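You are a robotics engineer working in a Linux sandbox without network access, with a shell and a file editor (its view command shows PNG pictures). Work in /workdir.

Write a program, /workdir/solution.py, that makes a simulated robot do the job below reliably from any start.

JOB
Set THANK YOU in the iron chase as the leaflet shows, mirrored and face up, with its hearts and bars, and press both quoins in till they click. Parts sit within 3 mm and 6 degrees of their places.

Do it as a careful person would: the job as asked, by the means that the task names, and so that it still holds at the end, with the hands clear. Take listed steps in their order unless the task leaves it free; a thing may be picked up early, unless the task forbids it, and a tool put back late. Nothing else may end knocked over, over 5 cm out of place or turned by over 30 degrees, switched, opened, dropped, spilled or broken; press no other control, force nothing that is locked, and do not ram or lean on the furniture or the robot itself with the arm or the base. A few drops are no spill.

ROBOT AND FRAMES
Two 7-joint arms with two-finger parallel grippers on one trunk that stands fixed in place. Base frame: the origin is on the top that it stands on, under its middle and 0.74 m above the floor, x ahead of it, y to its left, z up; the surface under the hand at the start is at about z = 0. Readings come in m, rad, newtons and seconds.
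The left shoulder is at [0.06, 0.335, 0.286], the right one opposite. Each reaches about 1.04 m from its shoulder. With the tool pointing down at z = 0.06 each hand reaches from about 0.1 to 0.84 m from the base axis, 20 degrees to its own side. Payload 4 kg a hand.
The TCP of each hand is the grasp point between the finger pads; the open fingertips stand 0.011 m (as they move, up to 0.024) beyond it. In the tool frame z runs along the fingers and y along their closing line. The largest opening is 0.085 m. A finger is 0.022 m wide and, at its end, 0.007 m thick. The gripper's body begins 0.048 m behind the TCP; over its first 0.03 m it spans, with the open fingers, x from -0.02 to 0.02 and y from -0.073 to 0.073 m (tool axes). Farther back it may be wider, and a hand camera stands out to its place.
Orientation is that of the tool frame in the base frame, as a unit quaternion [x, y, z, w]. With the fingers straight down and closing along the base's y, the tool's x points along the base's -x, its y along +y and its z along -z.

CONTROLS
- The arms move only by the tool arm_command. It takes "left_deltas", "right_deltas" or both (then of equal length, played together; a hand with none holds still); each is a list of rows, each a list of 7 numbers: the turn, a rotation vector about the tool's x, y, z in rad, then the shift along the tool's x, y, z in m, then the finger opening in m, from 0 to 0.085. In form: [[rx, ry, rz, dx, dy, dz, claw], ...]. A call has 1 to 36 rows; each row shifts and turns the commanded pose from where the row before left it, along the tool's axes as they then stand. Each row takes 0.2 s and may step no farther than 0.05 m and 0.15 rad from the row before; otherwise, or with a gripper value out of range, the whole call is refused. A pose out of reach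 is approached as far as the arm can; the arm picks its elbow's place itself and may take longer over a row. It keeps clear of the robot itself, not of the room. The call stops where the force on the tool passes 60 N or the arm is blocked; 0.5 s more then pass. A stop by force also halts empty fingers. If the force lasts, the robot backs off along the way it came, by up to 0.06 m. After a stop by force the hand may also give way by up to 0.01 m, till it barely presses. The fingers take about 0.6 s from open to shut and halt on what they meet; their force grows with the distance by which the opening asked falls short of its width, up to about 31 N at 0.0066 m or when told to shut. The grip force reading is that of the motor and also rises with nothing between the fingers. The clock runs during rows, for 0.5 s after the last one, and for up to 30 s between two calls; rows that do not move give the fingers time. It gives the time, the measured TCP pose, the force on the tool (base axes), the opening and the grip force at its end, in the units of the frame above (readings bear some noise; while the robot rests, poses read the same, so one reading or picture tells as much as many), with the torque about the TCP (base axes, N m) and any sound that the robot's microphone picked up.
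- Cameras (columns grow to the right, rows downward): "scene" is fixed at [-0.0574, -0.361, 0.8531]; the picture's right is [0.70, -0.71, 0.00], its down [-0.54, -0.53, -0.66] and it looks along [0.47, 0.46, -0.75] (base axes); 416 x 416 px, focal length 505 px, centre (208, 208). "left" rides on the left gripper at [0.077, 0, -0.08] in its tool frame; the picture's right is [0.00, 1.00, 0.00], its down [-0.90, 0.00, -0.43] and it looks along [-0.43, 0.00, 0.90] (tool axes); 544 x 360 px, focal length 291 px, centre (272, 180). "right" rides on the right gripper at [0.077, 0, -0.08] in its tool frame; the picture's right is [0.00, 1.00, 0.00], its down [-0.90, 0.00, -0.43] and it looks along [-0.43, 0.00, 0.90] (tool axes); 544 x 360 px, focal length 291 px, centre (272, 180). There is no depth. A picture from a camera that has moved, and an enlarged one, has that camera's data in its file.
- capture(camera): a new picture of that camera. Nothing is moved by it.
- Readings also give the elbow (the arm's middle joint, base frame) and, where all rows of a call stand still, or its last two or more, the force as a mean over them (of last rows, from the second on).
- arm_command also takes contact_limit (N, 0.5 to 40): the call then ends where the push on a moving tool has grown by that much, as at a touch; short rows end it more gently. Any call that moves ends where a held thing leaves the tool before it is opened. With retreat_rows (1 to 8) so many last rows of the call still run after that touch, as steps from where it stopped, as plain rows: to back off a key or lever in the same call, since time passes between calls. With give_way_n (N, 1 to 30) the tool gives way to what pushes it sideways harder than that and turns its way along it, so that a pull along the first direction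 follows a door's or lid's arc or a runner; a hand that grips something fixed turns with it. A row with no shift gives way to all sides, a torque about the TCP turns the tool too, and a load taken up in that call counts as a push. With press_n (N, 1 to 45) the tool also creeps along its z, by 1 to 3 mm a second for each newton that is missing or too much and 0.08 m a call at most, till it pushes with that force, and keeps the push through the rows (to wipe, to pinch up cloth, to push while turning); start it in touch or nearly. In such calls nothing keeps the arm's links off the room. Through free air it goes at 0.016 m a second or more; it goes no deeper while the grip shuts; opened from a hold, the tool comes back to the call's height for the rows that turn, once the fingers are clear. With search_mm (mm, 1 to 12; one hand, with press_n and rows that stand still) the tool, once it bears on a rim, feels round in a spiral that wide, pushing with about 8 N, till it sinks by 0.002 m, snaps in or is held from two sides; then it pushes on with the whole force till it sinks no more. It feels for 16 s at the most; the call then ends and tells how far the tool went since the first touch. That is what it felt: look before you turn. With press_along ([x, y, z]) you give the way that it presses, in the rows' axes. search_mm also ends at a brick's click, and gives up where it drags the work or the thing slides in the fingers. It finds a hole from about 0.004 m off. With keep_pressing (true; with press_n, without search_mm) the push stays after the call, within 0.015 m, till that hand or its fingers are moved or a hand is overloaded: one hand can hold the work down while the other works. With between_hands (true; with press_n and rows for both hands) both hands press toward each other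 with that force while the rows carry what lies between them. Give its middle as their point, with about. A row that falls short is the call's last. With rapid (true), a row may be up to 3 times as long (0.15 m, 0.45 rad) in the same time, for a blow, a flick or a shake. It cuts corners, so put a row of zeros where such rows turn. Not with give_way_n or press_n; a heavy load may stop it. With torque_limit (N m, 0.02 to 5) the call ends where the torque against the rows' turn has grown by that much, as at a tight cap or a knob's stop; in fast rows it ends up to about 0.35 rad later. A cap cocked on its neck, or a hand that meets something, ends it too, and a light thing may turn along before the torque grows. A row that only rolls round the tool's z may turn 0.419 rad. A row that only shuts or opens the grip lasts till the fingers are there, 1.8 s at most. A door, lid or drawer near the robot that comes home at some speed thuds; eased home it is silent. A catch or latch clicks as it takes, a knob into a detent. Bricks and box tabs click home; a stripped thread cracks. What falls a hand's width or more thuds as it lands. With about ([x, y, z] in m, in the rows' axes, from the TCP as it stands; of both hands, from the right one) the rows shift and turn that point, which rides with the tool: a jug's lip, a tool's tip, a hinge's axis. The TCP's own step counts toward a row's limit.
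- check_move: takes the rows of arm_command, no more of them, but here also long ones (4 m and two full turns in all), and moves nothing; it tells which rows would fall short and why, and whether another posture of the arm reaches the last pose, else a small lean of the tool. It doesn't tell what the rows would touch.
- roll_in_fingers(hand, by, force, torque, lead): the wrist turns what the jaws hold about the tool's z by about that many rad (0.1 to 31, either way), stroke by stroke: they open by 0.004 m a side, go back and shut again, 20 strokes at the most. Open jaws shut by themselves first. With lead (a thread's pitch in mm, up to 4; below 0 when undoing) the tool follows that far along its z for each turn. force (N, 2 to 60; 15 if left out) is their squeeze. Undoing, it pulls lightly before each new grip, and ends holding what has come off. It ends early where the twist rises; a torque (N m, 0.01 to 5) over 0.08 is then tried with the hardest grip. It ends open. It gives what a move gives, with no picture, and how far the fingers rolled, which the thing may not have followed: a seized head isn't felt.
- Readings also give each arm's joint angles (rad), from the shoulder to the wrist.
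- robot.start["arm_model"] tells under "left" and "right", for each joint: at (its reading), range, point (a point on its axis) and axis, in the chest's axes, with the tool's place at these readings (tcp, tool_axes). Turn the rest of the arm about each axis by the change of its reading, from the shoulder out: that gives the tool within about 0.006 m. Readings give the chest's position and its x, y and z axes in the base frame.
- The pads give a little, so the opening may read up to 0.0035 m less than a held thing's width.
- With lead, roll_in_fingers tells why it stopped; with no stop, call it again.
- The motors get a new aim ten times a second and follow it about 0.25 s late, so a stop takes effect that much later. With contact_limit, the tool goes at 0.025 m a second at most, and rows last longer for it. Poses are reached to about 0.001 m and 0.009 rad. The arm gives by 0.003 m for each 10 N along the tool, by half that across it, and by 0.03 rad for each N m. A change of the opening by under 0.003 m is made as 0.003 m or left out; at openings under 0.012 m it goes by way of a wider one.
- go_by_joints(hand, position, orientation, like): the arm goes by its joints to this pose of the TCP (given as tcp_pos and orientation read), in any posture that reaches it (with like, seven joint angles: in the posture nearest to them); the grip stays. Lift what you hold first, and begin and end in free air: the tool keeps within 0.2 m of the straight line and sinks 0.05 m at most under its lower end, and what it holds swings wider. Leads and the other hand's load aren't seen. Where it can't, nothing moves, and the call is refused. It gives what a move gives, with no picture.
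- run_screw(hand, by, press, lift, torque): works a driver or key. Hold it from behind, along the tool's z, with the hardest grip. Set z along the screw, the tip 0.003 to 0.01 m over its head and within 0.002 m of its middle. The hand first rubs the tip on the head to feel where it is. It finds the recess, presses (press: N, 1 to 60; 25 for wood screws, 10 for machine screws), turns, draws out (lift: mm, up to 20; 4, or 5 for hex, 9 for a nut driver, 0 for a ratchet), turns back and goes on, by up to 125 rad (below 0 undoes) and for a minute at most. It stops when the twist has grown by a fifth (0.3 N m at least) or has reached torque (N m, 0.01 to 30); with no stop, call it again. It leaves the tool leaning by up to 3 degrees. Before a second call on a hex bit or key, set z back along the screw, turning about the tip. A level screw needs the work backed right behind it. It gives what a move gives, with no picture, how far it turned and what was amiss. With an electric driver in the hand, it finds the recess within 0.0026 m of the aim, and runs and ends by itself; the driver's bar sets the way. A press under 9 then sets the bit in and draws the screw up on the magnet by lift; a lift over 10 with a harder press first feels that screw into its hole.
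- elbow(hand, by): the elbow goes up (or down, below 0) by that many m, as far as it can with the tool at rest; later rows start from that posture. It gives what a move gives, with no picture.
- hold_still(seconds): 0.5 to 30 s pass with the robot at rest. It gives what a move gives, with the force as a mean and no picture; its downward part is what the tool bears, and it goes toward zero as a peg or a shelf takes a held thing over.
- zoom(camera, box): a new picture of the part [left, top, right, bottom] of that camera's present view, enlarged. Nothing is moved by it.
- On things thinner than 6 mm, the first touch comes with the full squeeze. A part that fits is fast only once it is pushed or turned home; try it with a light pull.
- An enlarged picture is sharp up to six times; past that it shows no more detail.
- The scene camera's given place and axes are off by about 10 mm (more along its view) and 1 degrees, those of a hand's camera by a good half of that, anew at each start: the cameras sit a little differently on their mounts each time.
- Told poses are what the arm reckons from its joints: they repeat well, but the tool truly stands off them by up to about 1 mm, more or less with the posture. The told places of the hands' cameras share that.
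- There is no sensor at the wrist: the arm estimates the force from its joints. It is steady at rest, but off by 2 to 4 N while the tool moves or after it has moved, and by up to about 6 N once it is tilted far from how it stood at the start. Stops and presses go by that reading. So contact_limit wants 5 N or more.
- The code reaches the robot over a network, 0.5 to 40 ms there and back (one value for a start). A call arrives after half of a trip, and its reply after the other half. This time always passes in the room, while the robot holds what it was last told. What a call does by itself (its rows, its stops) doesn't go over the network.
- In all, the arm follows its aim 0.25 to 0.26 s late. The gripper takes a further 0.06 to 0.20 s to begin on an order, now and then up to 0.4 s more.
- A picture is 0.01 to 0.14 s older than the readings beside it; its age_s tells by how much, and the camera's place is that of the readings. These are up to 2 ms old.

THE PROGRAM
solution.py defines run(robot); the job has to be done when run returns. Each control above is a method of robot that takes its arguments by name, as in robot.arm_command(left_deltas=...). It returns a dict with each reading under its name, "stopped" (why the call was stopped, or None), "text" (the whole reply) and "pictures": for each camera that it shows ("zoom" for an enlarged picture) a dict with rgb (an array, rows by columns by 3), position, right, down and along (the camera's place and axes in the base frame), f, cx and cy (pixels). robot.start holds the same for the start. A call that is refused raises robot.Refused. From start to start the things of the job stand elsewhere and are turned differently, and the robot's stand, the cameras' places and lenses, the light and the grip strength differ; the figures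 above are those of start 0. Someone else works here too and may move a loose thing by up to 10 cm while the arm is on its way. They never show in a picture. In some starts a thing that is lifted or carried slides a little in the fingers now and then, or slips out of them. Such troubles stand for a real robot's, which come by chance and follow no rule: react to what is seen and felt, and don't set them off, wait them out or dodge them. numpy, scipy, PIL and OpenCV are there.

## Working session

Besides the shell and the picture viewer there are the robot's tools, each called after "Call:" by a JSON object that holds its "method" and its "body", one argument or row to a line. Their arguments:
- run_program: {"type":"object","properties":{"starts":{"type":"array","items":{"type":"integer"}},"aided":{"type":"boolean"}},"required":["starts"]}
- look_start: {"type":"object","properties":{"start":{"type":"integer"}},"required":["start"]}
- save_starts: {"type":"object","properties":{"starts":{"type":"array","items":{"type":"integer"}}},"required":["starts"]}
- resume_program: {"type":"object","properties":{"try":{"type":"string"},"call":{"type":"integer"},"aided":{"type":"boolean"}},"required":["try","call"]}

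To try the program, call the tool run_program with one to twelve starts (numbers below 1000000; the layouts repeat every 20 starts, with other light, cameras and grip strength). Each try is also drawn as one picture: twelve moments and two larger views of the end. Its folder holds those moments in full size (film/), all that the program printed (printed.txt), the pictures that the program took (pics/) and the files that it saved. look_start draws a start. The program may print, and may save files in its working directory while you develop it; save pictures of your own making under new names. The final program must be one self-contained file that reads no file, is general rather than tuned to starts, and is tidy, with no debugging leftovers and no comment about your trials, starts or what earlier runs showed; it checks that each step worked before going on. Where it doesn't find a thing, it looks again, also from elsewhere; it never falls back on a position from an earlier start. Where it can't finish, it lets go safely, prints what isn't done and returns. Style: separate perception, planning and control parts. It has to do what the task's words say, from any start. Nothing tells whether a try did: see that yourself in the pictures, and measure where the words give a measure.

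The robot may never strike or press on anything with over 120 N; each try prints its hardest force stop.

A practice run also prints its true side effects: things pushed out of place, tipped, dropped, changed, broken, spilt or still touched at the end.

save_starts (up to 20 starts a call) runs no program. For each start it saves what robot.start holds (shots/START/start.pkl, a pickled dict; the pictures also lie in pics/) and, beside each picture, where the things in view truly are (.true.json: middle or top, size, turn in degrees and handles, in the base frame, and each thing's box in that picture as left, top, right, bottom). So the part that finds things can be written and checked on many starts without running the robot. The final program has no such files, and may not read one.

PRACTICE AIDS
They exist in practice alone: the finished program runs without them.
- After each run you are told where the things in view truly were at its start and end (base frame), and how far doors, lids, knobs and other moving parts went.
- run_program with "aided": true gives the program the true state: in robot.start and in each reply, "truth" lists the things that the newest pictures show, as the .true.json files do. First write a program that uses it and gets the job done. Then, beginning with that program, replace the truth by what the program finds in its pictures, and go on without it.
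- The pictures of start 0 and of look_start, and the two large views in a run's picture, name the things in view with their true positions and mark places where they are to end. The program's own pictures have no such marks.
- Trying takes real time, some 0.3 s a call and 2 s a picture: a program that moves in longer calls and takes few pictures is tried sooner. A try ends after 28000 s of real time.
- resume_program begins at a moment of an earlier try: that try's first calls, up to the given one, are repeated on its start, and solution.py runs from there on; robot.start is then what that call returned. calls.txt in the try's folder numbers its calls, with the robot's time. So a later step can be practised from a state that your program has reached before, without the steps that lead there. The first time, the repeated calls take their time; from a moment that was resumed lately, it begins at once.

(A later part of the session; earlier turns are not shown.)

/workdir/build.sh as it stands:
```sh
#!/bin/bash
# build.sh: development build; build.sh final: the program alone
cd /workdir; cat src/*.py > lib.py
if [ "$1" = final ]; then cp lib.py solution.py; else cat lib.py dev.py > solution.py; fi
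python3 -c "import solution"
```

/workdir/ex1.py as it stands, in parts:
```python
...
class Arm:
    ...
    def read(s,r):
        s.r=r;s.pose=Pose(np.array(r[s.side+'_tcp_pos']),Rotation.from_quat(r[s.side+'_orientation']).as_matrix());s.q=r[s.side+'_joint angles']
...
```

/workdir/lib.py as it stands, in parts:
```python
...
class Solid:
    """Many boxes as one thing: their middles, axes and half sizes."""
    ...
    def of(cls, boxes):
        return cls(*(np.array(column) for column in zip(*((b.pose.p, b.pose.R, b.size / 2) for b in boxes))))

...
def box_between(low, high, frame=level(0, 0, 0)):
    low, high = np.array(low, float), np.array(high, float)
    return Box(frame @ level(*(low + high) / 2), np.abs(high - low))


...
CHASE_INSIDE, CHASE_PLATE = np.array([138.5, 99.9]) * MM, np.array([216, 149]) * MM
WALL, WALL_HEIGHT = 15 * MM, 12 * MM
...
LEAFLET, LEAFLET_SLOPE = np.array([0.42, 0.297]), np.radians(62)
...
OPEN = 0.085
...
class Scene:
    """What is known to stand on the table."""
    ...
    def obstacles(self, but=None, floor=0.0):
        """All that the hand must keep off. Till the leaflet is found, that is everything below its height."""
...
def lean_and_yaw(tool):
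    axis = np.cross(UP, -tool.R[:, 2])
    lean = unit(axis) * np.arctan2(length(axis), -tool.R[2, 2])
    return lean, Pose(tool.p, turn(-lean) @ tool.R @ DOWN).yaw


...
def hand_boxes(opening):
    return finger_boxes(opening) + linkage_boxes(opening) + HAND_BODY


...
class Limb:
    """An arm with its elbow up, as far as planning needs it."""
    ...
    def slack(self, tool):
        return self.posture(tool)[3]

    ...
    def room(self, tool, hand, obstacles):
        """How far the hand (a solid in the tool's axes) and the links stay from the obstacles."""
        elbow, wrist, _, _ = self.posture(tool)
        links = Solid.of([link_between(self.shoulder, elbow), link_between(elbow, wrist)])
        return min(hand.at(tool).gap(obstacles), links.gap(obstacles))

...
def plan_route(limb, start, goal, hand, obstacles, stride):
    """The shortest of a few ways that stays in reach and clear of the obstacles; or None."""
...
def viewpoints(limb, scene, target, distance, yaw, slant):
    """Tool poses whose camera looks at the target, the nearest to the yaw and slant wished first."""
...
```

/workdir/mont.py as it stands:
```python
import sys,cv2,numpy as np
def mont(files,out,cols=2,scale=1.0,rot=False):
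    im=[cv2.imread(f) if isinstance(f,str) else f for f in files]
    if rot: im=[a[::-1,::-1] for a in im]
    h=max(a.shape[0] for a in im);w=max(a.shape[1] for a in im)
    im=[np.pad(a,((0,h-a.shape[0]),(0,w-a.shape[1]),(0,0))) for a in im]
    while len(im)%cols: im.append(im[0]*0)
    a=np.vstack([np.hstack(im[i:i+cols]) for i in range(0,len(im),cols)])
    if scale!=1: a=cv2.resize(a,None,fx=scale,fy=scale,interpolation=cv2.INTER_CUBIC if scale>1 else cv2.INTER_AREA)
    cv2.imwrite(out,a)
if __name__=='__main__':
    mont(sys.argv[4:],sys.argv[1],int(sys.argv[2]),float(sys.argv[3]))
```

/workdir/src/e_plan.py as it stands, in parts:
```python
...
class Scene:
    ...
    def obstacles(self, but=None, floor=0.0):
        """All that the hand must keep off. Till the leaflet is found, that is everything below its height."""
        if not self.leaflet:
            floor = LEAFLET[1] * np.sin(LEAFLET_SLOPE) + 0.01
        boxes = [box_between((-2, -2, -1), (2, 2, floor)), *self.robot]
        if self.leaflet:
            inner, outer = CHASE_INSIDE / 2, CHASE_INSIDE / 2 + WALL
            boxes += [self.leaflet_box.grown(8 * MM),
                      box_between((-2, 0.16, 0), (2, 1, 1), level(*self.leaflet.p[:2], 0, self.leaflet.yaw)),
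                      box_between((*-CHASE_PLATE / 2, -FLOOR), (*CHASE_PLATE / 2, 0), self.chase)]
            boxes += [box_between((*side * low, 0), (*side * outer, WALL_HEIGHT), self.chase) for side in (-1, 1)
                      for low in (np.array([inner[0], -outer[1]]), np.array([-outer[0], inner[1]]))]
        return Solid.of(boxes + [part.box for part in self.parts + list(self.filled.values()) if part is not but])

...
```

```bash
cd /workdir && cat src/f_control.py src/g_job.py
```

```text
# ================================================================ control

MOST_ROWS = 36
SWIFT, CARRYING, CAREFUL, FEELING = 0.04, 0.025, 0.012, 0.003       # m a row


class Trouble(Exception):
    """A step did not go as planned."""


class Arm:
    """One arm: it follows lists of poses, grips, and takes pictures."""

    def __init__(self, robot, side):
        self.robot, self.side, self.camera = robot, side, Camera()
        self.limb = Limb(side, np.r_[robot.start["arm_model"][side]["point"][0][:2], robot.start["chest position"][2]])
        self.datum = level(0, 0, 0)         # takes the arm's own reckoning to the frame that both arms share
        self.note(robot.start)
        self.aim, self.opening = self.pose, OPEN
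        self.held = None                    # the part in the fingers, with its pose in the tool's axes
        self.first_view = self.view_of(robot.start["pictures"][side])

    def note(self, reply):
        axes = Rotation.from_quat(reply[self.side + "_orientation"]).as_matrix()
        self.pose = self.datum @ Pose(np.array(reply[self.side + "_tcp_pos"]), axes)
        self.width = reply[self.side + "_gripper_width"]
        self.joints = reply[self.side + "_joint angles"]
        self.stopped, self.heard = reply.get("stopped"), reply.get("heard")

    def set_datum(self, datum):
        change = datum @ self.datum.inverse()
        self.datum, self.pose, self.aim = datum, change @ self.pose, change @ self.aim

    @property
    def solid(self):
        return Solid.of(hand_boxes(round(self.width, 3)) + ([self.held.box] if self.held else []))

    @property
    def wound_up(self):
        """Whether the elbow has strayed so far from upright that the arm would soon meet its joints' ends."""
        return self.joints[1] < 0.05 or abs(self.joints[2]) > 1.4

    def rows(self, poses):
        return [np.round([*rotvec_of(a.R.T @ b.R), *a.into(b.p), self.opening], 7).tolist()
                for a, b in zip([self.aim] + poses, poses)]

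    def run(self, poses, **options):
        """Sends the rows for these poses. Gives whether the tool came to the last one."""
        rows = self.rows(poses)
        for first in range(0, len(rows), MOST_ROWS):
            self.note(self.robot.arm_command(**{self.side + "_deltas": rows[first:first + MOST_ROWS]}, **options))
            aim = poses[first:first + MOST_ROWS][-1]
            if self.stopped or length(self.pose.p - aim.p) > 4 * MM or self.pose.angle_to(aim) > 0.04:
                self.aim = self.pose
                return False
        self.aim = poses[-1]
        return True

    def can_follow(self, *paths):
        """Whether the robot itself finds these lists of poses in reach, one after the other."""
        poses = [pose for path in paths for pose in path[::-(len(path) // 15 + 1)][::-1]]
        try:
            return "every row is in reach" in self.robot.check_move(**{self.side + "_deltas": self.rows(poses)})["text"]
        except self.robot.Refused:
            return False

    def follow(self, poses):
        if not self.run(poses + poses[-1:]):
            raise Trouble(f"the {self.side} arm did not arrive ({self.stopped or 'out of reach'})")

    def line(self, goal, stride):
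        return glide(self.aim, goal, stride)

    def move(self, goal, stride=CAREFUL):
        self.follow(self.line(goal, stride))

    def feel(self, goal, limit=5.0, stride=FEELING):
        """Goes toward the goal till the tool meets something. Gives how far from it the tool stays."""
        self.run(self.line(goal, stride), contact_limit=limit)
        return length(self.pose.p - goal.p)

    def unwind(self, goal):
        """Goes to the goal by the joints, and arrives with the elbow upright."""
        own = self.datum.inverse() @ goal
        self.note(self.robot.go_by_joints(hand=self.side, position=own.p.tolist(), like=self.limb.posture(goal)[2],
                                          orientation=Rotation.from_matrix(own.R).as_quat().tolist()))
        self.aim = self.pose

    def set_fingers(self, opening):
        if opening != self.opening:
            self.opening = opening
            self.run([self.aim] * 2)

    def view_of(self, picture):
        return View(picture, self.camera, self.pose, self.width, self.datum)

    def look(self):
        return self.view_of(self.robot.capture(camera=self.side)["pictures"][self.side])

    def look_at(self, box, margin):
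        """An enlarged picture of the box and that much round it."""
        size = self.first_view.size
        lens = self.pose @ self.first_view.tool.inverse() @ self.first_view.pose
        pixels = np.clip(self.first_view.project(box.grown(margin).corners, lens), 0, size)
        span = size * np.clip(np.max(np.ptp(pixels, axis=0) / size), 1 / 6, 1)
        corner = np.clip((pixels.min(0) + pixels.max(0) - span) / 2, 0, size - span)
        reply = self.robot.zoom(camera=self.side, box=[*corner.tolist(), *(corner + span).tolist()])
        return self.view_of(reply["pictures"]["zoom"])


# ================================================================ the job

SURE = 0.62                     # a part counts as seen from here on
CARRY_HEIGHT = 0.042            # of a held part's foot: just over everything that lies about
IN_PLACE, TOLERATED = (1.3 * MM, np.radians(2.5)), (3 * MM, np.radians(6))
TRIES = 14
SURVEY = [(0.14, 0.1), (0.38, 0.12), (0.55, 0.32), (0.33, 0.3), (0.42, 0.48), (0.16, 0.5)]
SECOND_SURVEY = [(0.26, 0.02), (0.44, 0.02), (0.44, 0.24), (0.64, 0.4), (0.5, 0.58), (0.28, 0.58), (0.05, 0.54),
                 (0.26, 0.4), (0.22, 0.2), (0.04, 0.17)]


class Job:
    def __init__(self, robot):
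        self.arms = [Arm(robot, side) for side in ("left", "right")]
        self.scene = Scene([arm.limb.shoulder for arm in self.arms])
        self.arm = self.arms[0]         # the one at work; the other is at rest
        self.locked = []

    # ---------------------------------------------------------------- getting about

    def route_to(self, goal, but=None):
        arm, obstacles = self.arm, self.scene.obstacles(but)
        return plan_route(arm.limb, arm.aim, goal, arm.solid, obstacles, CARRYING if arm.held else SWIFT)

    def go(self, goal):
        path = self.route_to(goal)
        if not path:
            raise Trouble("no clear way")
        self.arm.follow(path)

    def use(self, limb):
        """Takes this arm into use, once the other is out of its way."""
        if limb is not self.arm.limb:
            self.rest()
            self.arm = next(arm for arm in self.arms if arm.limb is limb)
        return self.arm

    def rest(self):
        arm = self.arm
        self.go(arm.limb.rest_pose)
        if arm.wound_up:
            arm.unwind(arm.limb.rest_pose)

    def hands(self):
        """For each limb: where its tool is, and what it costs to change over to it."""
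        return {arm.limb: (arm.aim, 0.0 if arm is self.arm else 0.6) for arm in self.arms}

    def face(self, target, distance, yaw=None, slant=0.0):
        """Points the working arm's camera at the target. Gives whether it could."""
        yaw = lean_and_yaw(self.arm.aim)[1] if yaw is None else yaw
        for tool in islice(viewpoints(self.arm.limb, self.scene, target, distance, yaw, slant), 4):
            path = self.route_to(tool)
            if path and self.arm.can_follow(path):
                self.arm.follow(path)
                return True
        return False

    def rise(self):
        """Lifts the empty hand straight up, clear of all that lies about."""
        self.arm.move(self.arm.aim.at_height(max(self.arm.aim.p[2], CARRY_HEIGHT + 0.04)))

    # ---------------------------------------------------------------- looking round

    def prepare(self):
        """Finds the chase and the leaflet, calibrates both cameras on the chase and takes stock of the parts."""
        for arm in sorted(self.arms, key=lambda arm: -arm.limb.outward * arm.pose.p[1]):
            arm.move(arm.aim.at_height(max(arm.aim.p[2], arm.limb.rest_pose.p[2])), SWIFT)
            arm.unwind(arm.limb.rest_pose)
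        self.find_fixtures()
        for arm in self.arms:
            self.use(arm.limb)
            self.calibrate_camera()
        for arm in self.arms[::-1]:
            self.use(arm.limb)
            for x, y in SURVEY:
                self.scan(np.array([x, y * arm.limb.outward, 0]), 0.33)

    def find_fixtures(self):
        scene, views = self.scene, [arm.first_view for arm in self.arms]
        for x, y in ((0.36, 0.03), (0.42, -0.1), (0.4, 0.12), (0.3, -0.1), (0.45, 0.0), (0.3, 0.05)):
            if self.face(np.array([x, y, 0]), 0.42, np.pi / 2, 0.15):
                views.append(self.arm.look())
                scene.chase = scene.chase or find_chase(views[-1])
                if scene.chase and len(views) > 3:
                    scene.leaflet = find_leaflet(views, scene.chase)
                    if scene.leaflet:
                        return
        raise Trouble("the chase or the leaflet was not found")

    def calibrate_camera(self):
        arm, scene, views = self.arm, self.scene, []
        for attempt in range(3):
            for yaw, slant, aside in ((1.0, 0.2, 0.1), (1.6, 0.5, 0), (1.6, 0, -0.1), (3.1, 0.15, 0.08), (4.4, 0.3, -0.06),
                                      (2.4, 0.0, 0)):
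                yaw = arm.limb.outward * (yaw + 0.3 * attempt)
                if self.face(scene.chase.p + spin(yaw) @ [0, aside, 0], 0.25 + 0.02 * attempt, yaw, slant):
                    views.append(arm.look())
            arm.camera.white = neutral_colour(views)
            chase = calibrate(arm.camera, views, scene.chase)
            if chase:
                if arm is self.arms[0]:
                    scene.chase = chase
                arm.set_datum(scene.chase @ chase.inverse())
                return
        raise Trouble(f"the {arm.side} camera could not be calibrated")

    def scan(self, target, distance, yaw=None):
        """Looks at the table round the target and adds the parts that are new."""
        scene = self.scene
        if not self.face(target, distance, self.arm.limb.outward * np.pi / 2 if yaw is None else yaw):
            return
        wide, close_looks = self.arm.look(), []
        scene.views.append(wide)
        for guess in guess_parts(wide, scene.screens):
            guess = slid_to(guess, wide, np.mean(scene.floors_at(guess.pose.p)))
            if any(overlap(guess, part) for part in [p for p in scene.parts if p.sure > 0.8] + [*scene.filled.values()]):
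                continue
            if not guess.kind.face and fit_part(guess, [wide], (4, 2.5, 1.5)).sure < 0.45:
                continue
            close = next((view for view in close_looks if view.share_of(guess.box.grown(6 * MM).corners) == 1), None)
            if not close:
                close_looks.append(close := self.arm.look_at(guess.box, 0.025))
            part = examine(guess, close)
            rivals = [other for other in scene.parts if overlap(part, other)]
            if part.sure > max([SURE] + [rival.sure for rival in rivals]):
                scene.parts = [other for other in scene.parts if other not in rivals] + [part]

    def search(self, slot, around):
        """Looks for the slot's part: first where it was last known, then over the whole table."""
        places = [] if around is None else [(around * [1, 1, 0], 0.24, yaw) for yaw in (None, np.pi)]
        places += [(np.array([x, side * y, 0]), 0.28, None) for side in (1, -1) for x, y in SECOND_SURVEY]
        for target, distance, yaw in places:
            if target[1] * self.arm.limb.outward < -0.12:
                self.use(next(arm.limb for arm in self.arms if arm is not self.arm))
            self.arm.set_fingers(OPEN)
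            self.scan(target, distance, yaw)
            if self.scene.best_for(slot):
                return
        raise Trouble("it was not found")

    def look_before_taking(self, part, pick):
        """Brings the hand over the part, seeing it from two sides on the way. Gives the part as it is now."""
        arm, hover, views = self.use(pick.limb), pick.tool.shifted(UP * HOVER), []
        arm.set_fingers(pick.opening)
        asides = [hover.shifted(hover.R[:, 1] * side * 0.055 + UP * 0.015) for side in (1, -1)]
        asides = [pose for pose in asides if arm.limb.slack(pose) > 0
                  and arm.limb.room(pose, arm.solid, self.scene.obstacles()) > 0.01]
        for pose in sorted(asides, key=arm.aim.apart)[:1] + [hover]:
            self.go(pose)
            views.append(arm.look_at(part.box, 0.012))
        seen = locate(part, views, self.scene.floors_at(part.pose.p))
        if seen.sure < SURE:
            self.scene.update(part, None)
            raise Trouble("it is not where it was")
        return self.scene.update(part, seen)

    def inspect(self, parts):
        """The parts as a look into the chase shows them."""
        scene = self.scene
        if not self.face(scene.chase.p, 0.2, slant=0.1):
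            raise Trouble("no view of the chase")
        view = self.arm.look_at(Box(scene.chase, np.r_[CHASE_INSIDE + 2 * WALL, 0]), 0.004)
        return see_in_chase(parts, view, scene.chase)

    # ---------------------------------------------------------------- moving parts

    def choose_transfer(self, part, slot):
        """The best transfer for which there is a way, and which the robot itself finds in reach."""
        for plan in plan_transfers(self.hands(), self.scene, part, slot):
            arm, tool = self.use(plan.pick.limb), plan.pick.tool
            held = part.at(tool.inverse() @ part.pose)
            lifted, over = (part.at(pose).resting_at(CARRY_HEIGHT).pose @ held.pose.inverse()
                            for pose in (part.pose, plan.target))
            approach = self.route_to(tool.shifted(UP * HOVER))
            loaded = Solid.of([*hand_boxes(round(plan.pick.width, 3)), held.box])
            carry = approach and plan_route(arm.limb, lifted, over, loaded, self.scene.obstacles(part), SWIFT)
            if carry and arm.can_follow(approach, [tool, lifted], carry, [plan.target @ held.pose.inverse()]):
                return plan
        raise Trouble("no way to take it")

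    def take(self, part, pick):
        arm = self.arm
        arm.set_fingers(pick.opening)
        arm.move(pick.tool.shifted(UP * 0.022))
        if arm.feel(pick.tool, 7.0) > 2.5 * MM:
            raise Trouble("the fingers met something on their way down")
        arm.set_fingers(max(pick.width - 0.012, 0.0))
        if not -3.5 * MM < arm.width - pick.width < 1.5 * MM:
            arm.set_fingers(pick.opening)
            raise Trouble("the grip missed")
        arm.held = part.at(arm.pose.inverse() @ part.pose)
        self.scene.update(part, None)

    def check_hold(self, width):
        """Makes sure that the part is still held, and measures how it sits in the fingers."""
        arm = self.arm
        if arm.width < width - 3.5 * MM:
            raise Trouble("it slipped out")
        expected = arm.held.at(arm.pose @ arm.held.pose)
        seen = see_held(expected, arm.look_at(expected.box, 0.008))
        if seen.sure > 0.5:
            arm.held = seen.at(arm.pose.inverse() @ seen.pose)

    def tool_for(self, target):
        return target @ self.arm.held.pose.inverse()

    def carry_over(self, target, width):
        arm = self.arm
        arm.move(arm.aim.shifted(UP * (CARRY_HEIGHT - arm.held.at(arm.aim @ arm.held.pose).foot)))
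        self.go(self.tool_for(arm.held.at(target).resting_at(CARRY_HEIGHT).pose))
        self.check_hold(width)

    def set_down(self, target, width):
        """Lowers the held part till it rests, and lets go. Gives the part as it is left."""
        arm, tool = self.arm, self.tool_for(target)
        arm.move(tool.shifted(UP * 0.025))
        arm.feel(tool.shifted(UP * -3 * MM))
        part, arm.held = arm.held.at(target), None
        arm.set_fingers(width + 4 * MM)
        arm.move(arm.aim.shifted(UP * 0.03))
        return self.scene.update(None, part)

    def transfer(self, part, slot):
        """Takes the part and sets it down at its slot, or at a spot on the way there."""
        plan = self.choose_transfer(part, slot)
        for _ in range(3):
            part = self.look_before_taking(part, plan.pick)
            if part.kind is not slot.kind:
                return None
            plan = self.choose_transfer(part, slot)
            if plan.pick.limb is self.arm.limb and self.arm.aim.angle_to(plan.pick.tool) < 0.25:
                break
        else:
            raise Trouble("no steady plan")
        self.go(plan.pick.tool.shifted(UP * HOVER))
        self.take(part, plan.pick)
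        self.carry_over(plan.target, plan.pick.width)
        return self.set_down(plan.target, plan.pick.width)

    def push_home(self, part, slot):
        """Pushes the part against what lies beyond it, then against what lies to its left. Gives whether it could."""
        arm, pushed = self.arm, False
        for axis in (1, 0):
            offset, angle = self.scene.misfit(slot, part)
            if offset[axis] * (1 - 2 * axis) < 0.7 * MM and (angle < IN_PLACE[1] or pushed):
                continue
            push = plan_push(arm.limb, arm.aim, self.scene, part, slot, axis)
            if not push:
                continue
            above = push.start.at_height(FLOOR + 0.03 + tip_reach(0))
            arm.set_fingers(0.0)
            self.go(above)
            if arm.feel(push.start, 7.0) < 2.5 * MM:
                arm.feel(push.end)
                part, pushed = self.scene.update(part, push.moved), True
            back = arm.aim.shifted(3 * MM * unit(push.start.p - push.end.p) * pushed)
            arm.follow([back] + glide(back, back.at_height(above.p[2]), CAREFUL))
        return pushed

    # ---------------------------------------------------------------- the steps

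    def at_its_slot(self, part, slot):
        offset, angle = self.scene.misfit(slot, part)
        if part.kind.slotted:
            return length(offset) < 2.5 * MM and angle < 0.1
        return -4 * MM < offset[0] < 0.022 and -0.016 < offset[1] < 4 * MM and abs(offset[2]) < 3 * MM and angle < 0.3

    def fits(self, part, slot, limits):
        offset, angle = self.scene.misfit(slot, part)
        return length(offset[:2]) < limits[0] and angle < limits[1]

    def seat(self, part, slot):
        """Pushes a part that stands at its slot home, and looks. Gives whether it is in place."""
        scene = self.scene
        for attempt in range(3):
            pushed = not part.kind.slotted and self.push_home(part, slot)
            part = scene.best_for(slot)
            *others, seen = self.inspect([*scene.filled.values(), part])
            if seen.sure < 0.5:
                scene.update(part, None)
                raise Trouble("it is not seen in the chase")
            part = scene.update(part, seen)
            if self.fits(part, slot, IN_PLACE) or (attempt or not pushed) and self.fits(part, slot, (2 * MM, 0.07)):
                scene.update(part, None)
                scene.filled[slot] = part.at(scene.home_of(slot, part))
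                return True
            if not self.at_its_slot(part, slot) or attempt and not pushed:
                break
        return False

    def fill(self, slot):
        """Works on the slot till a look shows its part in place."""
        scene, last_known, take_again = self.scene, None, False
        for _ in range(TRIES):
            try:
                if not scene.best_for(slot):
                    self.search(slot, last_known)
                part = scene.best_for(slot)
                last_known = part.pose.p
                if take_again or not self.at_its_slot(part, slot):
                    part = self.transfer(part, slot)
                take_again = False
                if part and self.at_its_slot(part, slot):
                    last_known = part.pose.p
                    if self.seat(part, slot):
                        return
                    take_again = True
            except Trouble as trouble:
                print(f"{slot.kind.name}: {trouble}")
                if self.arm.held:
                    last_known, self.arm.held = self.arm.pose.p, None
                self.rise()
        raise Trouble(f"the {slot.kind.name} could not be set")

    def lock(self, slot):
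        """Presses the slot's quoin down with the shut fingertips till it clicks."""
        arm, home = self.arm, self.scene.chase @ slot.pose
        tops = [Pose(home.p + UP * (slot.kind.size[2] / 2 + tip_reach(0)), tool_axes(home.yaw + quarter * np.pi / 2))
                for quarter in range(4)]
        tops = [top for top in tops if arm.limb.room_down_to(top, 0.0, self.scene.obstacles(self.scene.filled[slot])) > 0]
        top = min(tops, key=lambda top: arm.aim.angle_to(top))
        arm.set_fingers(0.0)
        self.go(top.shifted(UP * 0.02))
        for force in (22, 30, 38):
            arm.move(top.shifted(UP * 5 * MM))
            arm.feel(top.shifted(UP * -0.015), force, 2 * MM)
            if arm.heard:
                self.locked.append(slot)
                break
        arm.move(top.shifted(UP * 0.03))

    def work(self):
        self.prepare()
        for slot in FORME:
            self.fill(slot)
        for slot in FORME:
            if slot.kind.slotted:
                self.lock(slot)
        self.inspect(list(self.scene.filled.values()))
        self.rest()


def run(robot):
    job = Job(robot)
    try:
        job.work()
    except Trouble as trouble:
        print(f"Not done: {trouble}.")
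```

```bash
cd /workdir && cat dev.py data.py p1.py
```

```text
# ---------------- development logging (not part of the final program)
import pickle as _pk, time as _tm, traceback as _tb
np.set_printoptions(precision=1,suppress=True,linewidth=200)
_NAMES={'heart block':BLOCKS['heart'],'long bar':LONG_BAR,'side bar':SIDE_BAR,'long brass quoin':BRASS_QUOIN,'short steel quoin':STEEL_QUOIN}
_NAMES.update({f'letter {k.lower()} block':v for k,v in BLOCKS.items()})
class _D: n=0;t=0;truth=[];log=[];job=None;depth=0
class _Robot:
    def __init__(s,r): s.r=r;s.start=r.start;s.Refused=r.Refused
    def __getattr__(s,k):
        def f(**a):
            r=getattr(s.r,k)(**a);_D.n+=1;_D.t=r.get('time',_D.t)
            if k in('capture','zoom'): _D.truth=r.get('truth') or [];_D.pic=f"{_D.n:03d}_{'zoom' if k=='zoom' else a['camera']}"
            if r.get('stopped') and 'changed by as much' not in r['stopped']: _p('STOP',r['stopped'][:90])
            if r.get('heard'): _p('HEARD',r['heard'])
            if k=='check_move' and 'every row is' not in r['text']: _p('CHECK',r['text'][r['text'].find('('):][:70])
            return r
        return f
def _p(*a): print(f'[{_D.n} {_D.t:.0f}s]',*a)
def _pose(p): return (p.p,p.R)
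def _ser(x):
    if isinstance(x,Part): return ('Part',x.kind.name,_pose(x.pose),x.sure)
    if isinstance(x,Pose): return ('Pose',_pose(x))
    if isinstance(x,View): return ('View',getattr(x,'pic',None),_pose(x.told),_pose(x.camera.mount),x.camera.white,_pose(x.tool),x.opening,x.f,x.centre,getattr(x,'truth',[]))
    if isinstance(x,Box): return ('Box',_pose(x.pose),x.size)
    if isinstance(x,Kind): return ('Kind',x.name)
    if isinstance(x,(list,tuple)): return [_ser(a) for a in x]
    return x
def _err(part,truth=None):
    T=[t for t in (truth or _D.truth) if t['name'] in _NAMES]
    if not T: return ''
    t=min(T,key=lambda t:length(np.array(t['centre'])-part.pose.p));k=_NAMES[t['name']]
    e=(part.box.pose.p-t['centre'])*1e3
    if length(e)>20: return 'NOTHING THERE'
    dy=np.degrees(wrap(part.pose.yaw-np.radians(t['yaw']+(90 if k is SIDE_BAR else 0)),np.pi if k.symmetric else 2*np.pi))
    return ('' if k is part.kind else 'TRULY '+k.name+' ')+f"err {e} {dy:.1f} tilt {t['tilt']}"
def _d(part): return f'{part.kind.name} {part.sure:.2f} {(part.pose.p*1e3).round()}' if part else 'None'
def _hook(name,after=None):
    old=globals()[name]
    def f(*a,**k):
        _D.depth+=1
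        try: r=old(*a,**k)
        finally: _D.depth-=1
        if not _D.depth:
            _D.log.append((name,_ser(a),_ser(r)))
            if after: after(a,r)
        return r
    globals()[name]=f
def _method(cls,name,after):
    old=getattr(cls,name)
    def f(s,*a,**k):
        r=old(s,*a,**k);after(s,a,r);return r
    setattr(cls,name,f)
def _tag(s,a,v): v.pic=getattr(_D,'pic','000_'+s.side);v.truth=_D.truth
_method(Arm,'view_of',_tag)
_hook('guess_parts');_hook('examine')
_hook('locate',lambda a,r:_p('  locate',_d(r),_err(r)))
_hook('see_held',lambda a,r:_p('  held',f'{r.sure:.2f}','moved',(r.pose.p-a[0].pose.p)@a[1].tool.R*1e3,f'{np.degrees(r.pose.angle_to(a[0].pose)):.1f}',_err(r)))
_hook('see_in_chase',lambda a,r:_p('  chase',' '.join(f'{p.sure:.2f}' for p in r),'moved',' '.join(f'{length(p.pose.p-q.pose.p)*1e3:.1f}' for p,q in zip(r,a[0])),_err(r[-1])))
_hook('calibrate',lambda a,r:_p('calibrate',len(a[1]),r and (r.p*1e3,round(np.degrees(r.yaw),2)),a[0].mount.p*1e3))
for _n in ('see_fallen','guess_fallen'):
    if _n in globals(): _hook(_n,lambda a,r,n=_n:_p('  '+n,[(_d(p),round(np.degrees(p.pose.tilt)),_err(p)) for p in (r if isinstance(r,list) else [r]) if p]))
def _inv(s,a,r):
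    _p('stock',len(s.scene.parts),'; '.join(f'{p.kind.name} {p.sure:.2f}'+('' if p.sure>0.8 else f' {(p.pose.p*1e3).round()}') for p in sorted(s.scene.parts,key=lambda p:p.kind.name)))
_method(Job,'prepare',_inv)
_method(Job,'choose_transfer',lambda s,a,r:_p('  plan',r.pick.limb.side,'final' if r.final else f'STAGE {r.target.p*1e3}',f'c{r.cost:.1f} lean {np.degrees(length(lean_and_yaw(r.pick.tool)[0])):.0f}','q',np.array(s.arm.joints)))
_method(Job,'fill',lambda s,a,r:_p('FILLED',a[0].kind.name))
_method(Arm,'feel',lambda s,a,r:_p(f'    feel {r*1e3:.1f}','stop' if s.stopped else ''))
_method(Arm,'unwind',lambda s,a,r:_p('unwind',s.side))
_run=run
def run(robot):
    t0=_tm.process_time()
    try: _run(_Robot(robot))
    except Exception: print(_tb.format_exc()[-1500:])
    _pk.dump(_D.log,open('log.pkl','wb'));_p('END cpu %.0f'%(_tm.process_time()-t0))
    print('\n'*60+'.')
from lib import *
import pickle,glob,os
from mont import mont
np.set_printoptions(precision=2,suppress=True,linewidth=200)
c_,s_=np.cos(LENS_TILT),np.sin(LENS_TILT)
MOUNT=LENS
def mkview(p,cam,opening=0.085):
    v=View(p,cam,None,opening);v.tool=v.told@MOUNT.inverse();return v
NAMES={'heart block':BLOCKS['heart'],'long bar':LONG_BAR,'side bar':SIDE_BAR,'long brass quoin':BRASS_QUOIN,'short steel quoin':STEEL_QUOIN}
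NAMES.update({f'letter {k.lower()} block':v for k,v in BLOCKS.items()})
def true_part(t):
    k=NAMES[t['name']];return Part(k,level(*t['centre'][:2],t['foot_top_z'][0]+k.size[2]/2,np.radians(t['yaw']+(90 if k is SIDE_BAR else 0))))
def load(s):
    D=pickle.load(open(sorted(glob.glob(f'/workdir/runs/008_start{s}/data.pkl'))[-1],'rb'))
    C={h:Camera() for h in('left','right')};ch={}
    cf=f'/workdir/v/calb{s}.pkl'
    S=[mkview(p,C[h]) for h,p,q in D['survey']];T=[mkview(p,C[h]) for h,p in D['tiles']];K=[mkview(p,C[h]) for h,p in D['cal']]
    for h in C: C[h].white=neutral_colour([v for v in S if v.camera is C[h]])
    if os.path.exists(cf):
        m,ch=pickle.load(open(cf,'rb'))
        for h in C: C[h].mount=m[h]
    else:
        for h in C:
            F=[(v,find_chase(v)) for v in S if v.camera is C[h]];F=[f for f in F if f[1]]
            ch[h]=calibrate(C[h],[v for v in K if v.camera is C[h]]+[f[0] for f in F],F[0][1])
        pickle.dump(({h:C[h].mount for h in C},ch),open(cf,'wb'))
    st=pickle.load(open(f'/workdir/shots/{s}/start.pkl','rb'))
    Z=[mkview(st['pictures'][h],C[h]) for h in C]
    return dict(S=S,T=T,K=K,C=C,Z=Z,chase=ch,truth=list(D['truth'].values()),D=D)
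def draw(v,pts,im=None,col=(0,0,255),z=1):
    im=cv2.resize(v.raw[...,::-1],None,fx=z,fy=z) if im is None else im
    for p in v.project(pts)*z:
        if np.abs(p).max()<5000: cv2.circle(im,tuple(int(a) for a in p),1,col,-1)
    return im
from data import *
import sys,time
for s in map(int,sys.argv[1:]):
    d=load(s);limbs=[Limb('left',np.array([.06,.33,.286])),Limb('right',np.array([.06,-.33,.286]))]
    sc=Scene([l.shoulder for l in limbs]);sc.chase=d['chase']['left'];sc.leaflet=find_leaflet(d['Z']+d['S'][4::6],sc.chase);sc.views=d['S']
    sc.parts=[true_part(t) for t in d['truth'] if t['name'] in NAMES]
    now={l:l.rest_pose for l in limbs};cur=limbs[0];out=[];t0=time.time()
    print(s,'max behind leaflet',max(p.pose.p[0] for p in sc.parts)-sc.leaflet.p[0])
    for slot in FORME:
        for k in range(3):
            part=sc.best_for(slot)
            if not part: out.append('NOPART '+slot.kind.name);break
            hands={l:(now[l],0 if l is cur else .6) for l in limbs}
            T=next(plan_transfers(hands,sc,part,slot),None)
            if not T: out.append(f'NOPLAN {slot.kind.name} {part.pose.p}');break
            l=T.pick.limb
            if l is not cur: now[cur]=cur.rest_pose;cur=l
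            hover=T.pick.tool.shifted(UP*HOVER);hand=Solid.of(hand_boxes(T.pick.opening))
            r1=plan_route(l,now[l],hover,hand,sc.obstacles(),.04)
            held=part.at(T.pick.tool.inverse()@part.pose);sc.update(part,None)
            a=T.pick.tool.shifted(UP*(CARRY_HEIGHT-part.foot));b=part.at(T.target).resting_at(CARRY_HEIGHT).pose@held.pose.inverse()
            r2=plan_route(l,a,b,Solid.of(hand_boxes(T.pick.width)+[held.box]),sc.obstacles(),.025)
            part=sc.update(None,part.at(T.target));now[l]=b;pu=''
            if T.final and not part.kind.slotted:
                for ax in(1,0):
                    P=plan_push(l,now[l],sc,part,slot,ax)
                    if P: pu+=' %.0f'%np.degrees(now[l].angle_to(P.start));now[l]=P.start.shifted(UP*.025);part=sc.update(part,P.moved)
                    else: pu+=' NOPUSH'
            out.append(f"{slot.kind.name[:6]}:{l.side[0]}{'' if T.final else ' STAGE '+str(T.target.p[:2])} c{T.cost:.1f} ln{np.degrees(length(lean_and_yaw(T.pick.tool)[0])):.0f} r{len(r1) if r1 else 'NONE'}/{len(r2) if r2 else 'NONE'}{pu}")
            if T.final: sc.update(part,None);sc.filled[slot]=part;break
    print('  t %.0f'%(time.time()-t0),' | '.join(out))
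```

View /workdir/start0/pics/000_scene.png

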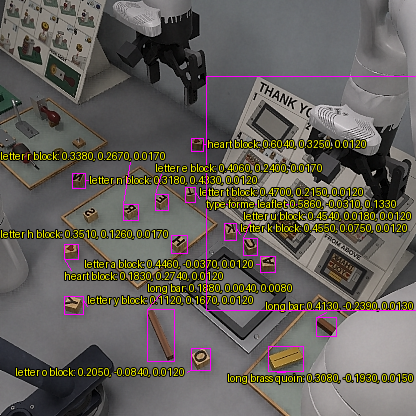

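```bash
cd /workdir && cat > q1.py <<'E'
from lib import *
l=Limb('left',np.array([.06,.33,.286]))
sc=Scene([l.shoulder,l.shoulder*[1,-1,1]])
for d in (.42,.46,.5,.55):
  for sl in (0.15,.3,.45):
    o=[]
    for x,y in ((0.36, 0.03), (0.42, -0.1), (0.4, 0.12), (0.3, -0.1), (0.45, 0.0), (0.3, 0.05)):
        v=list(viewpoints(l,sc,np.array([x,y,0]),d,np.pi/2,sl))
        o.append(f'{len(v)}:{v[0].p.round(2)} {np.degrees(lean_and_yaw(v[0])[1]):.0f}' if v else '0')
    print(d,sl,o)
hand=Solid.of(hand_boxes(OPEN))
print(l.slack(l.rest_pose),l.room(l.rest_pose,hand,sc.obstacles()))
v=list(viewpoints(l,sc,np.array([.36,.03,0]),.42,np.pi/2,.15))
for t in v[:4]: print(t.p,plan_route(l,l.rest_pose,t,hand,sc.obstacles(),.04) is not None)
E
python3 q1.py; cat runs/016_start0/printed.txt | head -20; cat runs/016_start0/calls.txt | cut -c1-200 | head
```

```text
0.42 0.15 ['0', '0', '0', '0', '0', '0']
0.42 0.3 ['0', '0', '0', '0', '0', '0']
0.42 0.45 ['0', '0', '0', '0', '0', '0']
0.46 0.15 ['0', '0', '0', '0', '0', '0']
0.46 0.3 ['0', '0', '0', '0', '0', '0']
0.46 0.45 ['0', '0', '0', '0', '0', '0']
0.5 0.15 ['0', '0', '0', '0', '0', '0']
0.5 0.3 ['0', '0', '0', '0', '0', '0']
0.5 0.45 ['0', '0', '0', '0', '0', '0']
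0.55 0.15 ['0', '0', '0', '0', '0', '0']
0.55 0.3 ['0', '0', '0', '0', '0', '0']
0.55 0.45 ['0', '0', '0', '0', '0', '0']
0.12936666120897206 0.005736275517504552
[2 4s] unwind left
[4 8s] unwind right
Not done: the chase or the leaflet was not found.
[4 8s] END cpu 0
















1 0.9 s arm_command
2 4.0 s go_by_joints
3 4.9 s arm_command
4 7.6 s go_by_joints
```

```bash
cd /workdir && python3 - <<'E'
import re
p='src/e_plan.py';s=open(p).read()
old=s[s.index('        """All that the hand must keep off.'):s.index('            inner, outer = CHASE_INSIDE / 2, CHASE_INSIDE / 2 + WALL')]
new='''        """All that the hand must keep off. Till the leaflet is found, that is everything ahead below its height."""
        boxes = [box_between((-2, -2, -1), (2, 2, floor)), *self.robot]
        if not self.leaflet:
            boxes += [box_between((0.25, -2, 0), (2, 2, LEAFLET[1] * np.sin(LEAFLET_SLOPE) + 0.01)),
                      box_between((-2, -2, 0), (2, 2, 0.12))]
        else:
'''
s=s.replace(old,new);open(p,'w').write(s)
p='dev.py';s=open(p).read()
s=s.replace("    print('\\n'*60+'.')\n","    print('.'*2500)\n");open(p,'w').write(s)
E
./build.sh && python3 q1.py
```

```text
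0.42 0.15 ['78:[0.36 0.02 0.32] 90', '73:[ 0.42 -0.11  0.32] 90', '78:[0.4  0.11 0.32] 90', '89:[ 0.3  -0.11  0.32] 90', '82:[ 0.45 -0.01  0.32] 90', '71:[0.29 0.04 0.32] 60']
0.42 0.3 ['78:[ 0.36 -0.03  0.31] 90', '67:[ 0.42 -0.16  0.31] 90', '73:[0.4  0.06 0.31] 90', '89:[ 0.3  -0.16  0.31] 90', '77:[ 0.45 -0.06  0.31] 90', '67:[ 0.3  -0.01  0.31] 90']
0.42 0.45 ['71:[ 0.36 -0.08  0.3 ] 90', '55:[ 0.37 -0.19  0.3 ] 60', '63:[0.4  0.01 0.3 ] 90', '78:[ 0.3  -0.21  0.3 ] 90', '65:[ 0.45 -0.11  0.3 ] 90', '58:[ 0.3  -0.06  0.3 ] 90']
0.46 0.15 ['74:[0.36 0.01 0.36] 90', '64:[ 0.42 -0.12  0.36] 90', '75:[0.4  0.1  0.36] 90', '83:[ 0.3  -0.12  0.36] 90', '75:[ 0.45 -0.02  0.36] 90', '66:[ 0.3  -0.02  0.35] 90']
0.46 0.3 ['71:[ 0.36 -0.04  0.35] 90', '61:[ 0.42 -0.17  0.35] 90', '71:[0.4  0.05 0.35] 90', '82:[ 0.3  -0.17  0.35] 90', '70:[ 0.45 -0.07  0.35] 90', '64:[ 0.3  -0.02  0.35] 90']
0.46 0.45 ['68:[ 0.36 -0.09  0.33] 90', '52:[ 0.36 -0.21  0.33] 60', '68:[ 0.4  -0.    0.33] 90', '73:[ 0.3  -0.22  0.33] 90', '63:[ 0.45 -0.12  0.33] 90', '59:[ 0.3  -0.07  0.33] 90']
0.5 0.15 ['104:[0.36 0.01 0.4 ] 90', '85:[ 0.42 -0.12  0.4 ] 90', '102:[0.4 0.1 0.4] 90', '102:[ 0.3  -0.12  0.4 ] 90', '100:[ 0.45 -0.02  0.4 ] 90', '91:[ 0.3  -0.03  0.39] 90']
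0.5 0.3 ['103:[ 0.36 -0.05  0.39] 90', '80:[ 0.38 -0.17  0.39] 60', '100:[0.4  0.04 0.39] 90', '98:[ 0.3  -0.18  0.39] 90', '95:[ 0.45 -0.08  0.39] 90', '87:[ 0.3  -0.03  0.39] 90']
0.5 0.45 ['95:[ 0.36 -0.11  0.37] 90', '66:[ 0.3  -0.17  0.37] 30', '89:[ 0.4  -0.02  0.37] 90', '84:[ 0.23 -0.22  0.37] 60', '81:[ 0.38 -0.12  0.37] 60', '78:[ 0.3  -0.09  0.37] 90']
0.55 0.15 ['78:[ 0.36 -0.    0.44] 90', '72:[ 0.42 -0.13  0.44] 90', '84:[0.4  0.09 0.44] 90', '87:[ 0.3  -0.13  0.44] 90', '81:[ 0.45 -0.03  0.44] 90', '72:[ 0.3  -0.05  0.44] 90']
0.55 0.3 ['75:[ 0.36 -0.07  0.44] 90', '67:[ 0.42 -0.13  0.44] 90', '83:[0.4  0.02 0.44] 90', '83:[ 0.3  -0.2   0.44] 90', '76:[ 0.4  -0.08  0.44] 60', '70:[ 0.3  -0.05  0.44] 90']
0.55 0.45 ['71:[ 0.36 -0.13  0.42] 90', '56:[ 0.28 -0.18  0.42] 30', '81:[ 0.4  -0.04  0.42] 90', '71:[ 0.3  -0.2   0.44] 90', '66:[ 0.45 -0.13  0.34] 90', '67:[ 0.3  -0.11  0.42] 90']
0.12936666120897206 0.02
[0.36       0.01770073 0.3163783 ] True
[0.35385037 0.01934852 0.3163783 ] True
[0.36614963 0.01934852 0.3163783 ] True
[ 0.36       -0.02944014  0.31098773] True
```

Call:
{"method": "run_program", "body": {
  "starts": [0],
  "aided": true
}}

```text
start 0: the program crashed; ended at 842 s after 782 calls; force stops 0; side effects: none; picture: runs/017_start0/film.png
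truly, at the start (base frame, m): letter k block middle [0.455, 0.075, 0.012], turned -35.0 degrees; letter n block middle [0.318, 0.433, 0.012], turned 124.0 degrees; letter a block middle [0.446, -0.037, 0.012], turned 50.0 degrees; letter h block middle [0.351, 0.126, 0.017], turned 91.0 degrees; letter t block middle [0.47, 0.215, 0.012], turned 147.0 degrees; heart block middle [0.183, 0.274, 0.012], turned -122.0 degrees; letter u block middle [0.454, 0.018, 0.012], turned -24.0 degrees; letter o block middle [0.205, -0.084, 0.012], turned -106.0 degrees; letter y block middle [0.112, 0.167, 0.012], turned 28.0 degrees; heart block middle [0.604, 0.325, 0.012], turned 32.0 degrees; long bar middle [0.413, -0.239, 0.013], turned -89.0 degrees; long bar middle [0.188, 0.004, 0.008], turned 69.0 degrees; long brass quoin middle [0.308, -0.193, 0.015], turned -26.0 degrees; type forme leaflet middle [0.586, -0.031, 0.133], turned -89.0 degrees; letter e block middle [0.406, 0.24, 0.017], turned -86.0 degrees; letter r block middle [0.338, 0.267, 0.017], turned -94.0 degrees
truly, at the end (base frame, m): letter k block middle [0.385, 0.029, 0.02], turned -90.0 degrees; letter n block middle [0.385, 0.009, 0.02], turned 90.0 degrees; letter a block middle [0.385, -0.012, 0.02], turned -90.0 degrees; letter h block middle [0.385, -0.034, 0.02], turned -90.0 degrees; letter t block middle [0.384, -0.067, 0.017], turned 89.0 degrees; heart block middle [0.183, 0.274, 0.012], turned -122.0 degrees; letter u block middle [0.454, 0.018, 0.012], turned -24.0 degrees; letter o block middle [0.205, -0.084, 0.012], turned -106.0 degrees; letter y block middle [0.112, 0.167, 0.012], turned 28.0 degrees; heart block middle [0.604, 0.325, 0.012], turned 32.0 degrees; long bar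 middle [0.413, -0.239, 0.013], turned -89.0 degrees; long bar middle [0.188, 0.004, 0.008], turned 69.0 degrees; long brass quoin middle [0.308, -0.193, 0.015], turned -26.0 degrees; type forme leaflet middle [0.586, -0.031, 0.133], turned -89.0 degrees; bar tray middle [0.349, -0.285, 0.005], turned -89.0 degrees; axle nut middle [0.338, 0.541, 0.012], turned -90.0 degrees
0.4  1. ]
[277 282s]   locate H 0.79 [351. 126.  16.] err [-0.3 -0.2 -0.4] -0.5 tilt 0
[278 282s]   plan left final c0.3 lean 0 q [ 0.5  0.5 -0.1  2.1  0.1  0.6  0.8]
[281 287s]     feel 1.6 
[285 295s]   held 0.49 moved [ 2.8  1.3 -0.6] 10.1 err [-0.3  2.9  0.3] -0.6 tilt 2
[287 298s]     feel 3.1 stop
[292 305s]     feel 0.6 
[293 307s]     feel 2.9 
[296 311s]     feel 0.5 
[297 313s]     feel 1.1 
[301 315s]   chase 0.93 0.77 0.79 0.92 moved 0.3 0.4 0.2 0.5 err [-0.1 -0.8 -0.4] 0.2 tilt 0
[301 315s] FILLED H
[303 321s]   plan right final c1.0 lean 0 q [-0.6  0.2 -0.4  1.6  0.1  1.4  1.7]
T: the right arm did not arrive (out of reach)
[307 328s]   plan right final c0.4 lean 0 q [ 0.7  1.  -0.6  1.   0.5  1.2  1.4]
[311 330s]   locate T 0.86 [469. 214.  11.] err [-0.6 -0.8 -0.4] -0.2 tilt 0
[312 330s]   plan right final c0.4 lean 0 q [ 0.8  1.2 -0.6  0.7  0.5  1.4  1.4]
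[315 335s]     feel 1.0 
[319 345s]   held 0.64 moved [ 9.3 -0.4 -8.9] 7.8 err [-0.6 -8.6  9. ] 0.3 tilt 0
[321 347s]     feel 30.4 stop
[326 355s]     feel 2.3 
[327 357s]     feel 4.0 stop
[330 361s]     feel 10.6 stop
[334 363s]   chase 0.56 0.75 0.84 0.84 0.03 moved 0.3 0.6 0.4 0.1 2.1 err [-0.3  6.9  2.6] -179.9 tilt 90
T: it is not seen in the chase
[401 441s] unwind left
T: the right arm did not arrive (out of reach)
T: the right arm did not arrive (out of reach)
[475 519s] unwind left
T: the right arm did not arrive (out of reach)
T: the right arm did not arrive (out of reach)
[548 596s] unwind left
T: the right arm did not arrive (out of reach)
T: the right arm did not arrive (out of reach)
[624 675s] unwind left
T: the right arm did not arrive (out of reach)
T: the right arm did not arrive (out of reach)
[698 754s] unwind left
T: the right arm did not arrive (out of reach)
T: the right arm did not arrive (out of reach)
[771 832s] unwind left
T: the right arm did not arrive (out of reach)
T: the right arm did not arrive (out of reach)
Not done: the T could not be set.
Traceback (most recent call last):
  File "solution.py", line 1700, in run
    _pk.dump(_D.log,open('log.pkl','wb'));_p('END cpu %.0f'%(_tm.process_time()-t0))
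    ~~~~~~~~^^^^^^^^^^^^^^^^^^^^^^^^^^^^^
_pickle.PicklingError: Can't pickle <class '<run_path>.Camera'>: import of module '<run_path>' failed
```

```bash
cd /workdir && head -90 runs/017_start0/printed.txt | cut -c1-330; ls runs/017_start0 runs/017_start0/pics | head -30
```

```text
[2 4s] unwind left
[4 8s] unwind right
[28 28s] calibrate 6 (array([347.9, -30.9,   8. ]), np.float64(-89.89)) [ 6.  -4.3  9. ]
[47 49s] calibrate 6 (array([349.6, -30.6,   8. ]), np.float64(-90.09)) [-3.   5.7 -5.9]
[115 94s] stock 17 A 0.82; E 0.93; H 0.94; K 0.82; N 0.89; O 0.81; R 0.93; S 0.82; T 0.88; U 0.90; Y 0.91; brass quoin 0.96; heart 0.81; heart 0.92; long bar 0.84; side bar 0.97; steel quoin 0.92
[116 94s]   plan left final c0.7 lean 10 q [-0.8  0.2  0.8  2.1 -0.3  1.3  2.9]
[121 102s]   locate K 0.75 [454.  75.  11.] err [-0.6 -0.5 -0.4] -0.3 tilt 0
[122 102s]   plan left final c0.7 lean 10 q [ 0.8  0.6  0.4  1.9 -0.5  0.5  0.5]
[125 108s]     feel 2.2 
[129 113s]   held 0.81 moved [ 2.4 -1.3 -2.1] 3.8 err [-1.1 -3.   2.5] 0.3 tilt 1
[131 116s]     feel 5.8 stop
[136 123s]     feel 0.4 
[137 125s]     feel 3.0 stop
[140 129s]     feel 0.9 
[141 130s]     feel 1.8 
[145 133s]   chase 0.89 moved 0.5 err [-0.4 -0.6 -0.4] -0.3 tilt 0
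[145 133s] FILLED K
[146 133s]   plan left final c0.9 lean 10 q [ 0.5  0.5 -0.2  2.1 -0.4  0.4  1.2]
[151 139s]   locate N 0.61 [318. 432.  11.] err [-0.3 -0.5 -0.3] 0.4 tilt 0
N: it is not where it was
[160 144s]   plan left final c0.9 lean 10 q [-1.1  0.5 -0.4  2.  -0.2  1.   2.4]
[165 150s]   locate N 0.65 [318. 433.  11.] err [-0.2 -0.5 -0.4] 0.2 tilt 0
[166 150s]   plan left final c0.9 lean 10 q [0.1 0.4 0.3 2.3 0.1 0.5 1.2]
[169 155s]     feel 1.5 
[173 162s]   held 0.42 moved [-18.    1.8  15.1] 4.5 NOTHING THERE
[175 166s]     feel 2.8 stop
[180 173s]     feel 1.1 
[181 174s]     feel 2.7 
[184 179s]     feel 1.2 
[185 180s]     feel 1.4 
[189 183s]   chase 0.83 0.20 moved 0.5 1.9 err [-0.4  5.1 -0.4] -0.5 tilt 0
N: it is not seen in the chase
[211 200s]     feel 1.2 
[212 202s]     feel 1.1 
[216 204s]   chase 0.82 0.63 moved 0.3 0.2 err [-0.3 -0.6 -0.4] -0.0 tilt 0
[216 204s] FILLED N
[217 204s]   plan left final c1.0 lean 0 q [ 0.4  0.5 -0.4  2.1 -0.3  0.4  1.1]
[222 212s]   locate A 0.59 [445. -39.  11.] err [-0.7 -1.9 -0.3] 0.1 tilt 0
A: it is not where it was
[229 219s]   plan left final c1.0 lean 0 q [ 0.3  0.6 -0.3  1.8 -0.4  0.6  1.4]
[234 227s]   locate A 0.61 [446. -39.  11.] err [-0.2 -1.6 -0.3] 0.1 tilt 0
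A: it is not where it was
[241 234s]   plan left final c1.0 lean 0 q [ 0.2  0.6 -0.4  1.8 -0.4  0.6  1.3]
[246 242s]   locate A 0.64 [446. -39.  11.] err [-0.4 -1.5 -0.4] 0.1 tilt 0
[247 242s]   plan left final c0.9 lean 0 q [ 1.1  0.8  0.6  1.5 -0.5  1.  -1.2]
[251 249s]     feel 1.0 
[255 256s]   held 0.60 moved [ 5.3  0.1 -4.6] 4.0 err [-0.4 -4.6  4.2] 0.1 tilt 1
[257 260s]     feel 7.8 stop
[262 266s]     feel 0.6 
[263 268s]     feel 3.0 stop
[266 273s]     feel 0.8 
[267 274s]     feel 1.5 stop
[271 277s]   chase 0.89 0.69 0.89 moved 0.3 0.4 0.1 err [ 0.1 -1.1 -0.4] -0.2 tilt 0
[271 277s] FILLED A
[272 277s]   plan left final c0.4 lean 0 q [ 0.4  0.5 -0.4  2.1 -0.2  0.4  1. ]
[277 282s]   locate H 0.79 [351. 126.  16.] err [-0.3 -0.2 -0.4] -0.5 tilt 0
[278 282s]   plan left final c0.3 lean 0 q [ 0.5  0.5 -0.1  2.1  0.1  0.6  0.8]
[281 287s]     feel 1.6 
[285 295s]   held 0.49 moved [ 2.8  1.3 -0.6] 10.1 err [-0.3  2.9  0.3] -0.6 tilt 2
[287 298s]     feel 3.1 stop
[292 305s]     feel 0.6 
[293 307s]     feel 2.9 
[296 311s]     feel 0.5 
[297 313s]     feel 1.1 
[301 315s]   chase 0.93 0.77 0.79 0.92 moved 0.3 0.4 0.2 0.5 err [-0.1 -0.8 -0.4] 0.2 tilt 0
[301 315s] FILLED H
[303 321s]   plan right final c1.0 lean 0 q [-0.6  0.2 -0.4  1.6  0.1  1.4  1.7]
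T: the right arm did not arrive (out of reach)
[307 328s]   plan right final c0.4 lean 0 q [ 0.7  1.  -0.6  1.   0.5  1.2  1.4]
[311 330s]   locate T 0.86 [469. 214.  11.] err [-0.6 -0.8 -0.4] -0.2 tilt 0
[312 330s]   plan right final c0.4 lean 0 q [ 0.8  1.2 -0.6  0.7  0.5  1.4  1.4]
[315 335s]     feel 1.0 
[319 345s]   held 0.64 moved [ 9.3 -0.4 -8.9] 7.8 err [-0.6 -8.6  9. ] 0.3 tilt 0
[321 347s]     feel 30.4 stop
[326 355s]     feel 2.3 
[327 357s]     feel 4.0 stop
[330 361s]     feel 10.6 stop
[334 363s]   chase 0.56 0.75 0.84 0.84 0.03 moved 0.3 0.6 0.4 0.1 2.1 err [-0.3  6.9  2.6] -179.9 tilt 90
T: it is not seen in the chase
[401 441s] unwind left
T: the right arm did not arrive (out of reach)
T: the right arm did not arrive (out of reach)
[475 519s] unwind left
T: the right arm did not arrive (out of reach)
T: the right arm did not arrive (out of reach)
[548 596s] unwind left
T: the right arm did not arrive (out of reach)
T: the right arm did not arrive (out of reach)
[624 675s] unwind left
T: the right arm did not arrive (out of reach)
runs/017_start0:
calls.txt
film
film.png
log.pkl
pics
printed.txt
solution.py

runs/017_start0/pics:
000_left.json
000_left.png
000_right.json
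000_right.png
000_scene.json
000_scene.png
008_left.json
008_left.png
011_left.json
011_left.png
015_left.json
015_left.png
018_left.json
018_left.png
022_left.json
022_left.png
025_left.json
025_left.png
029_left.json
029_left.png
```

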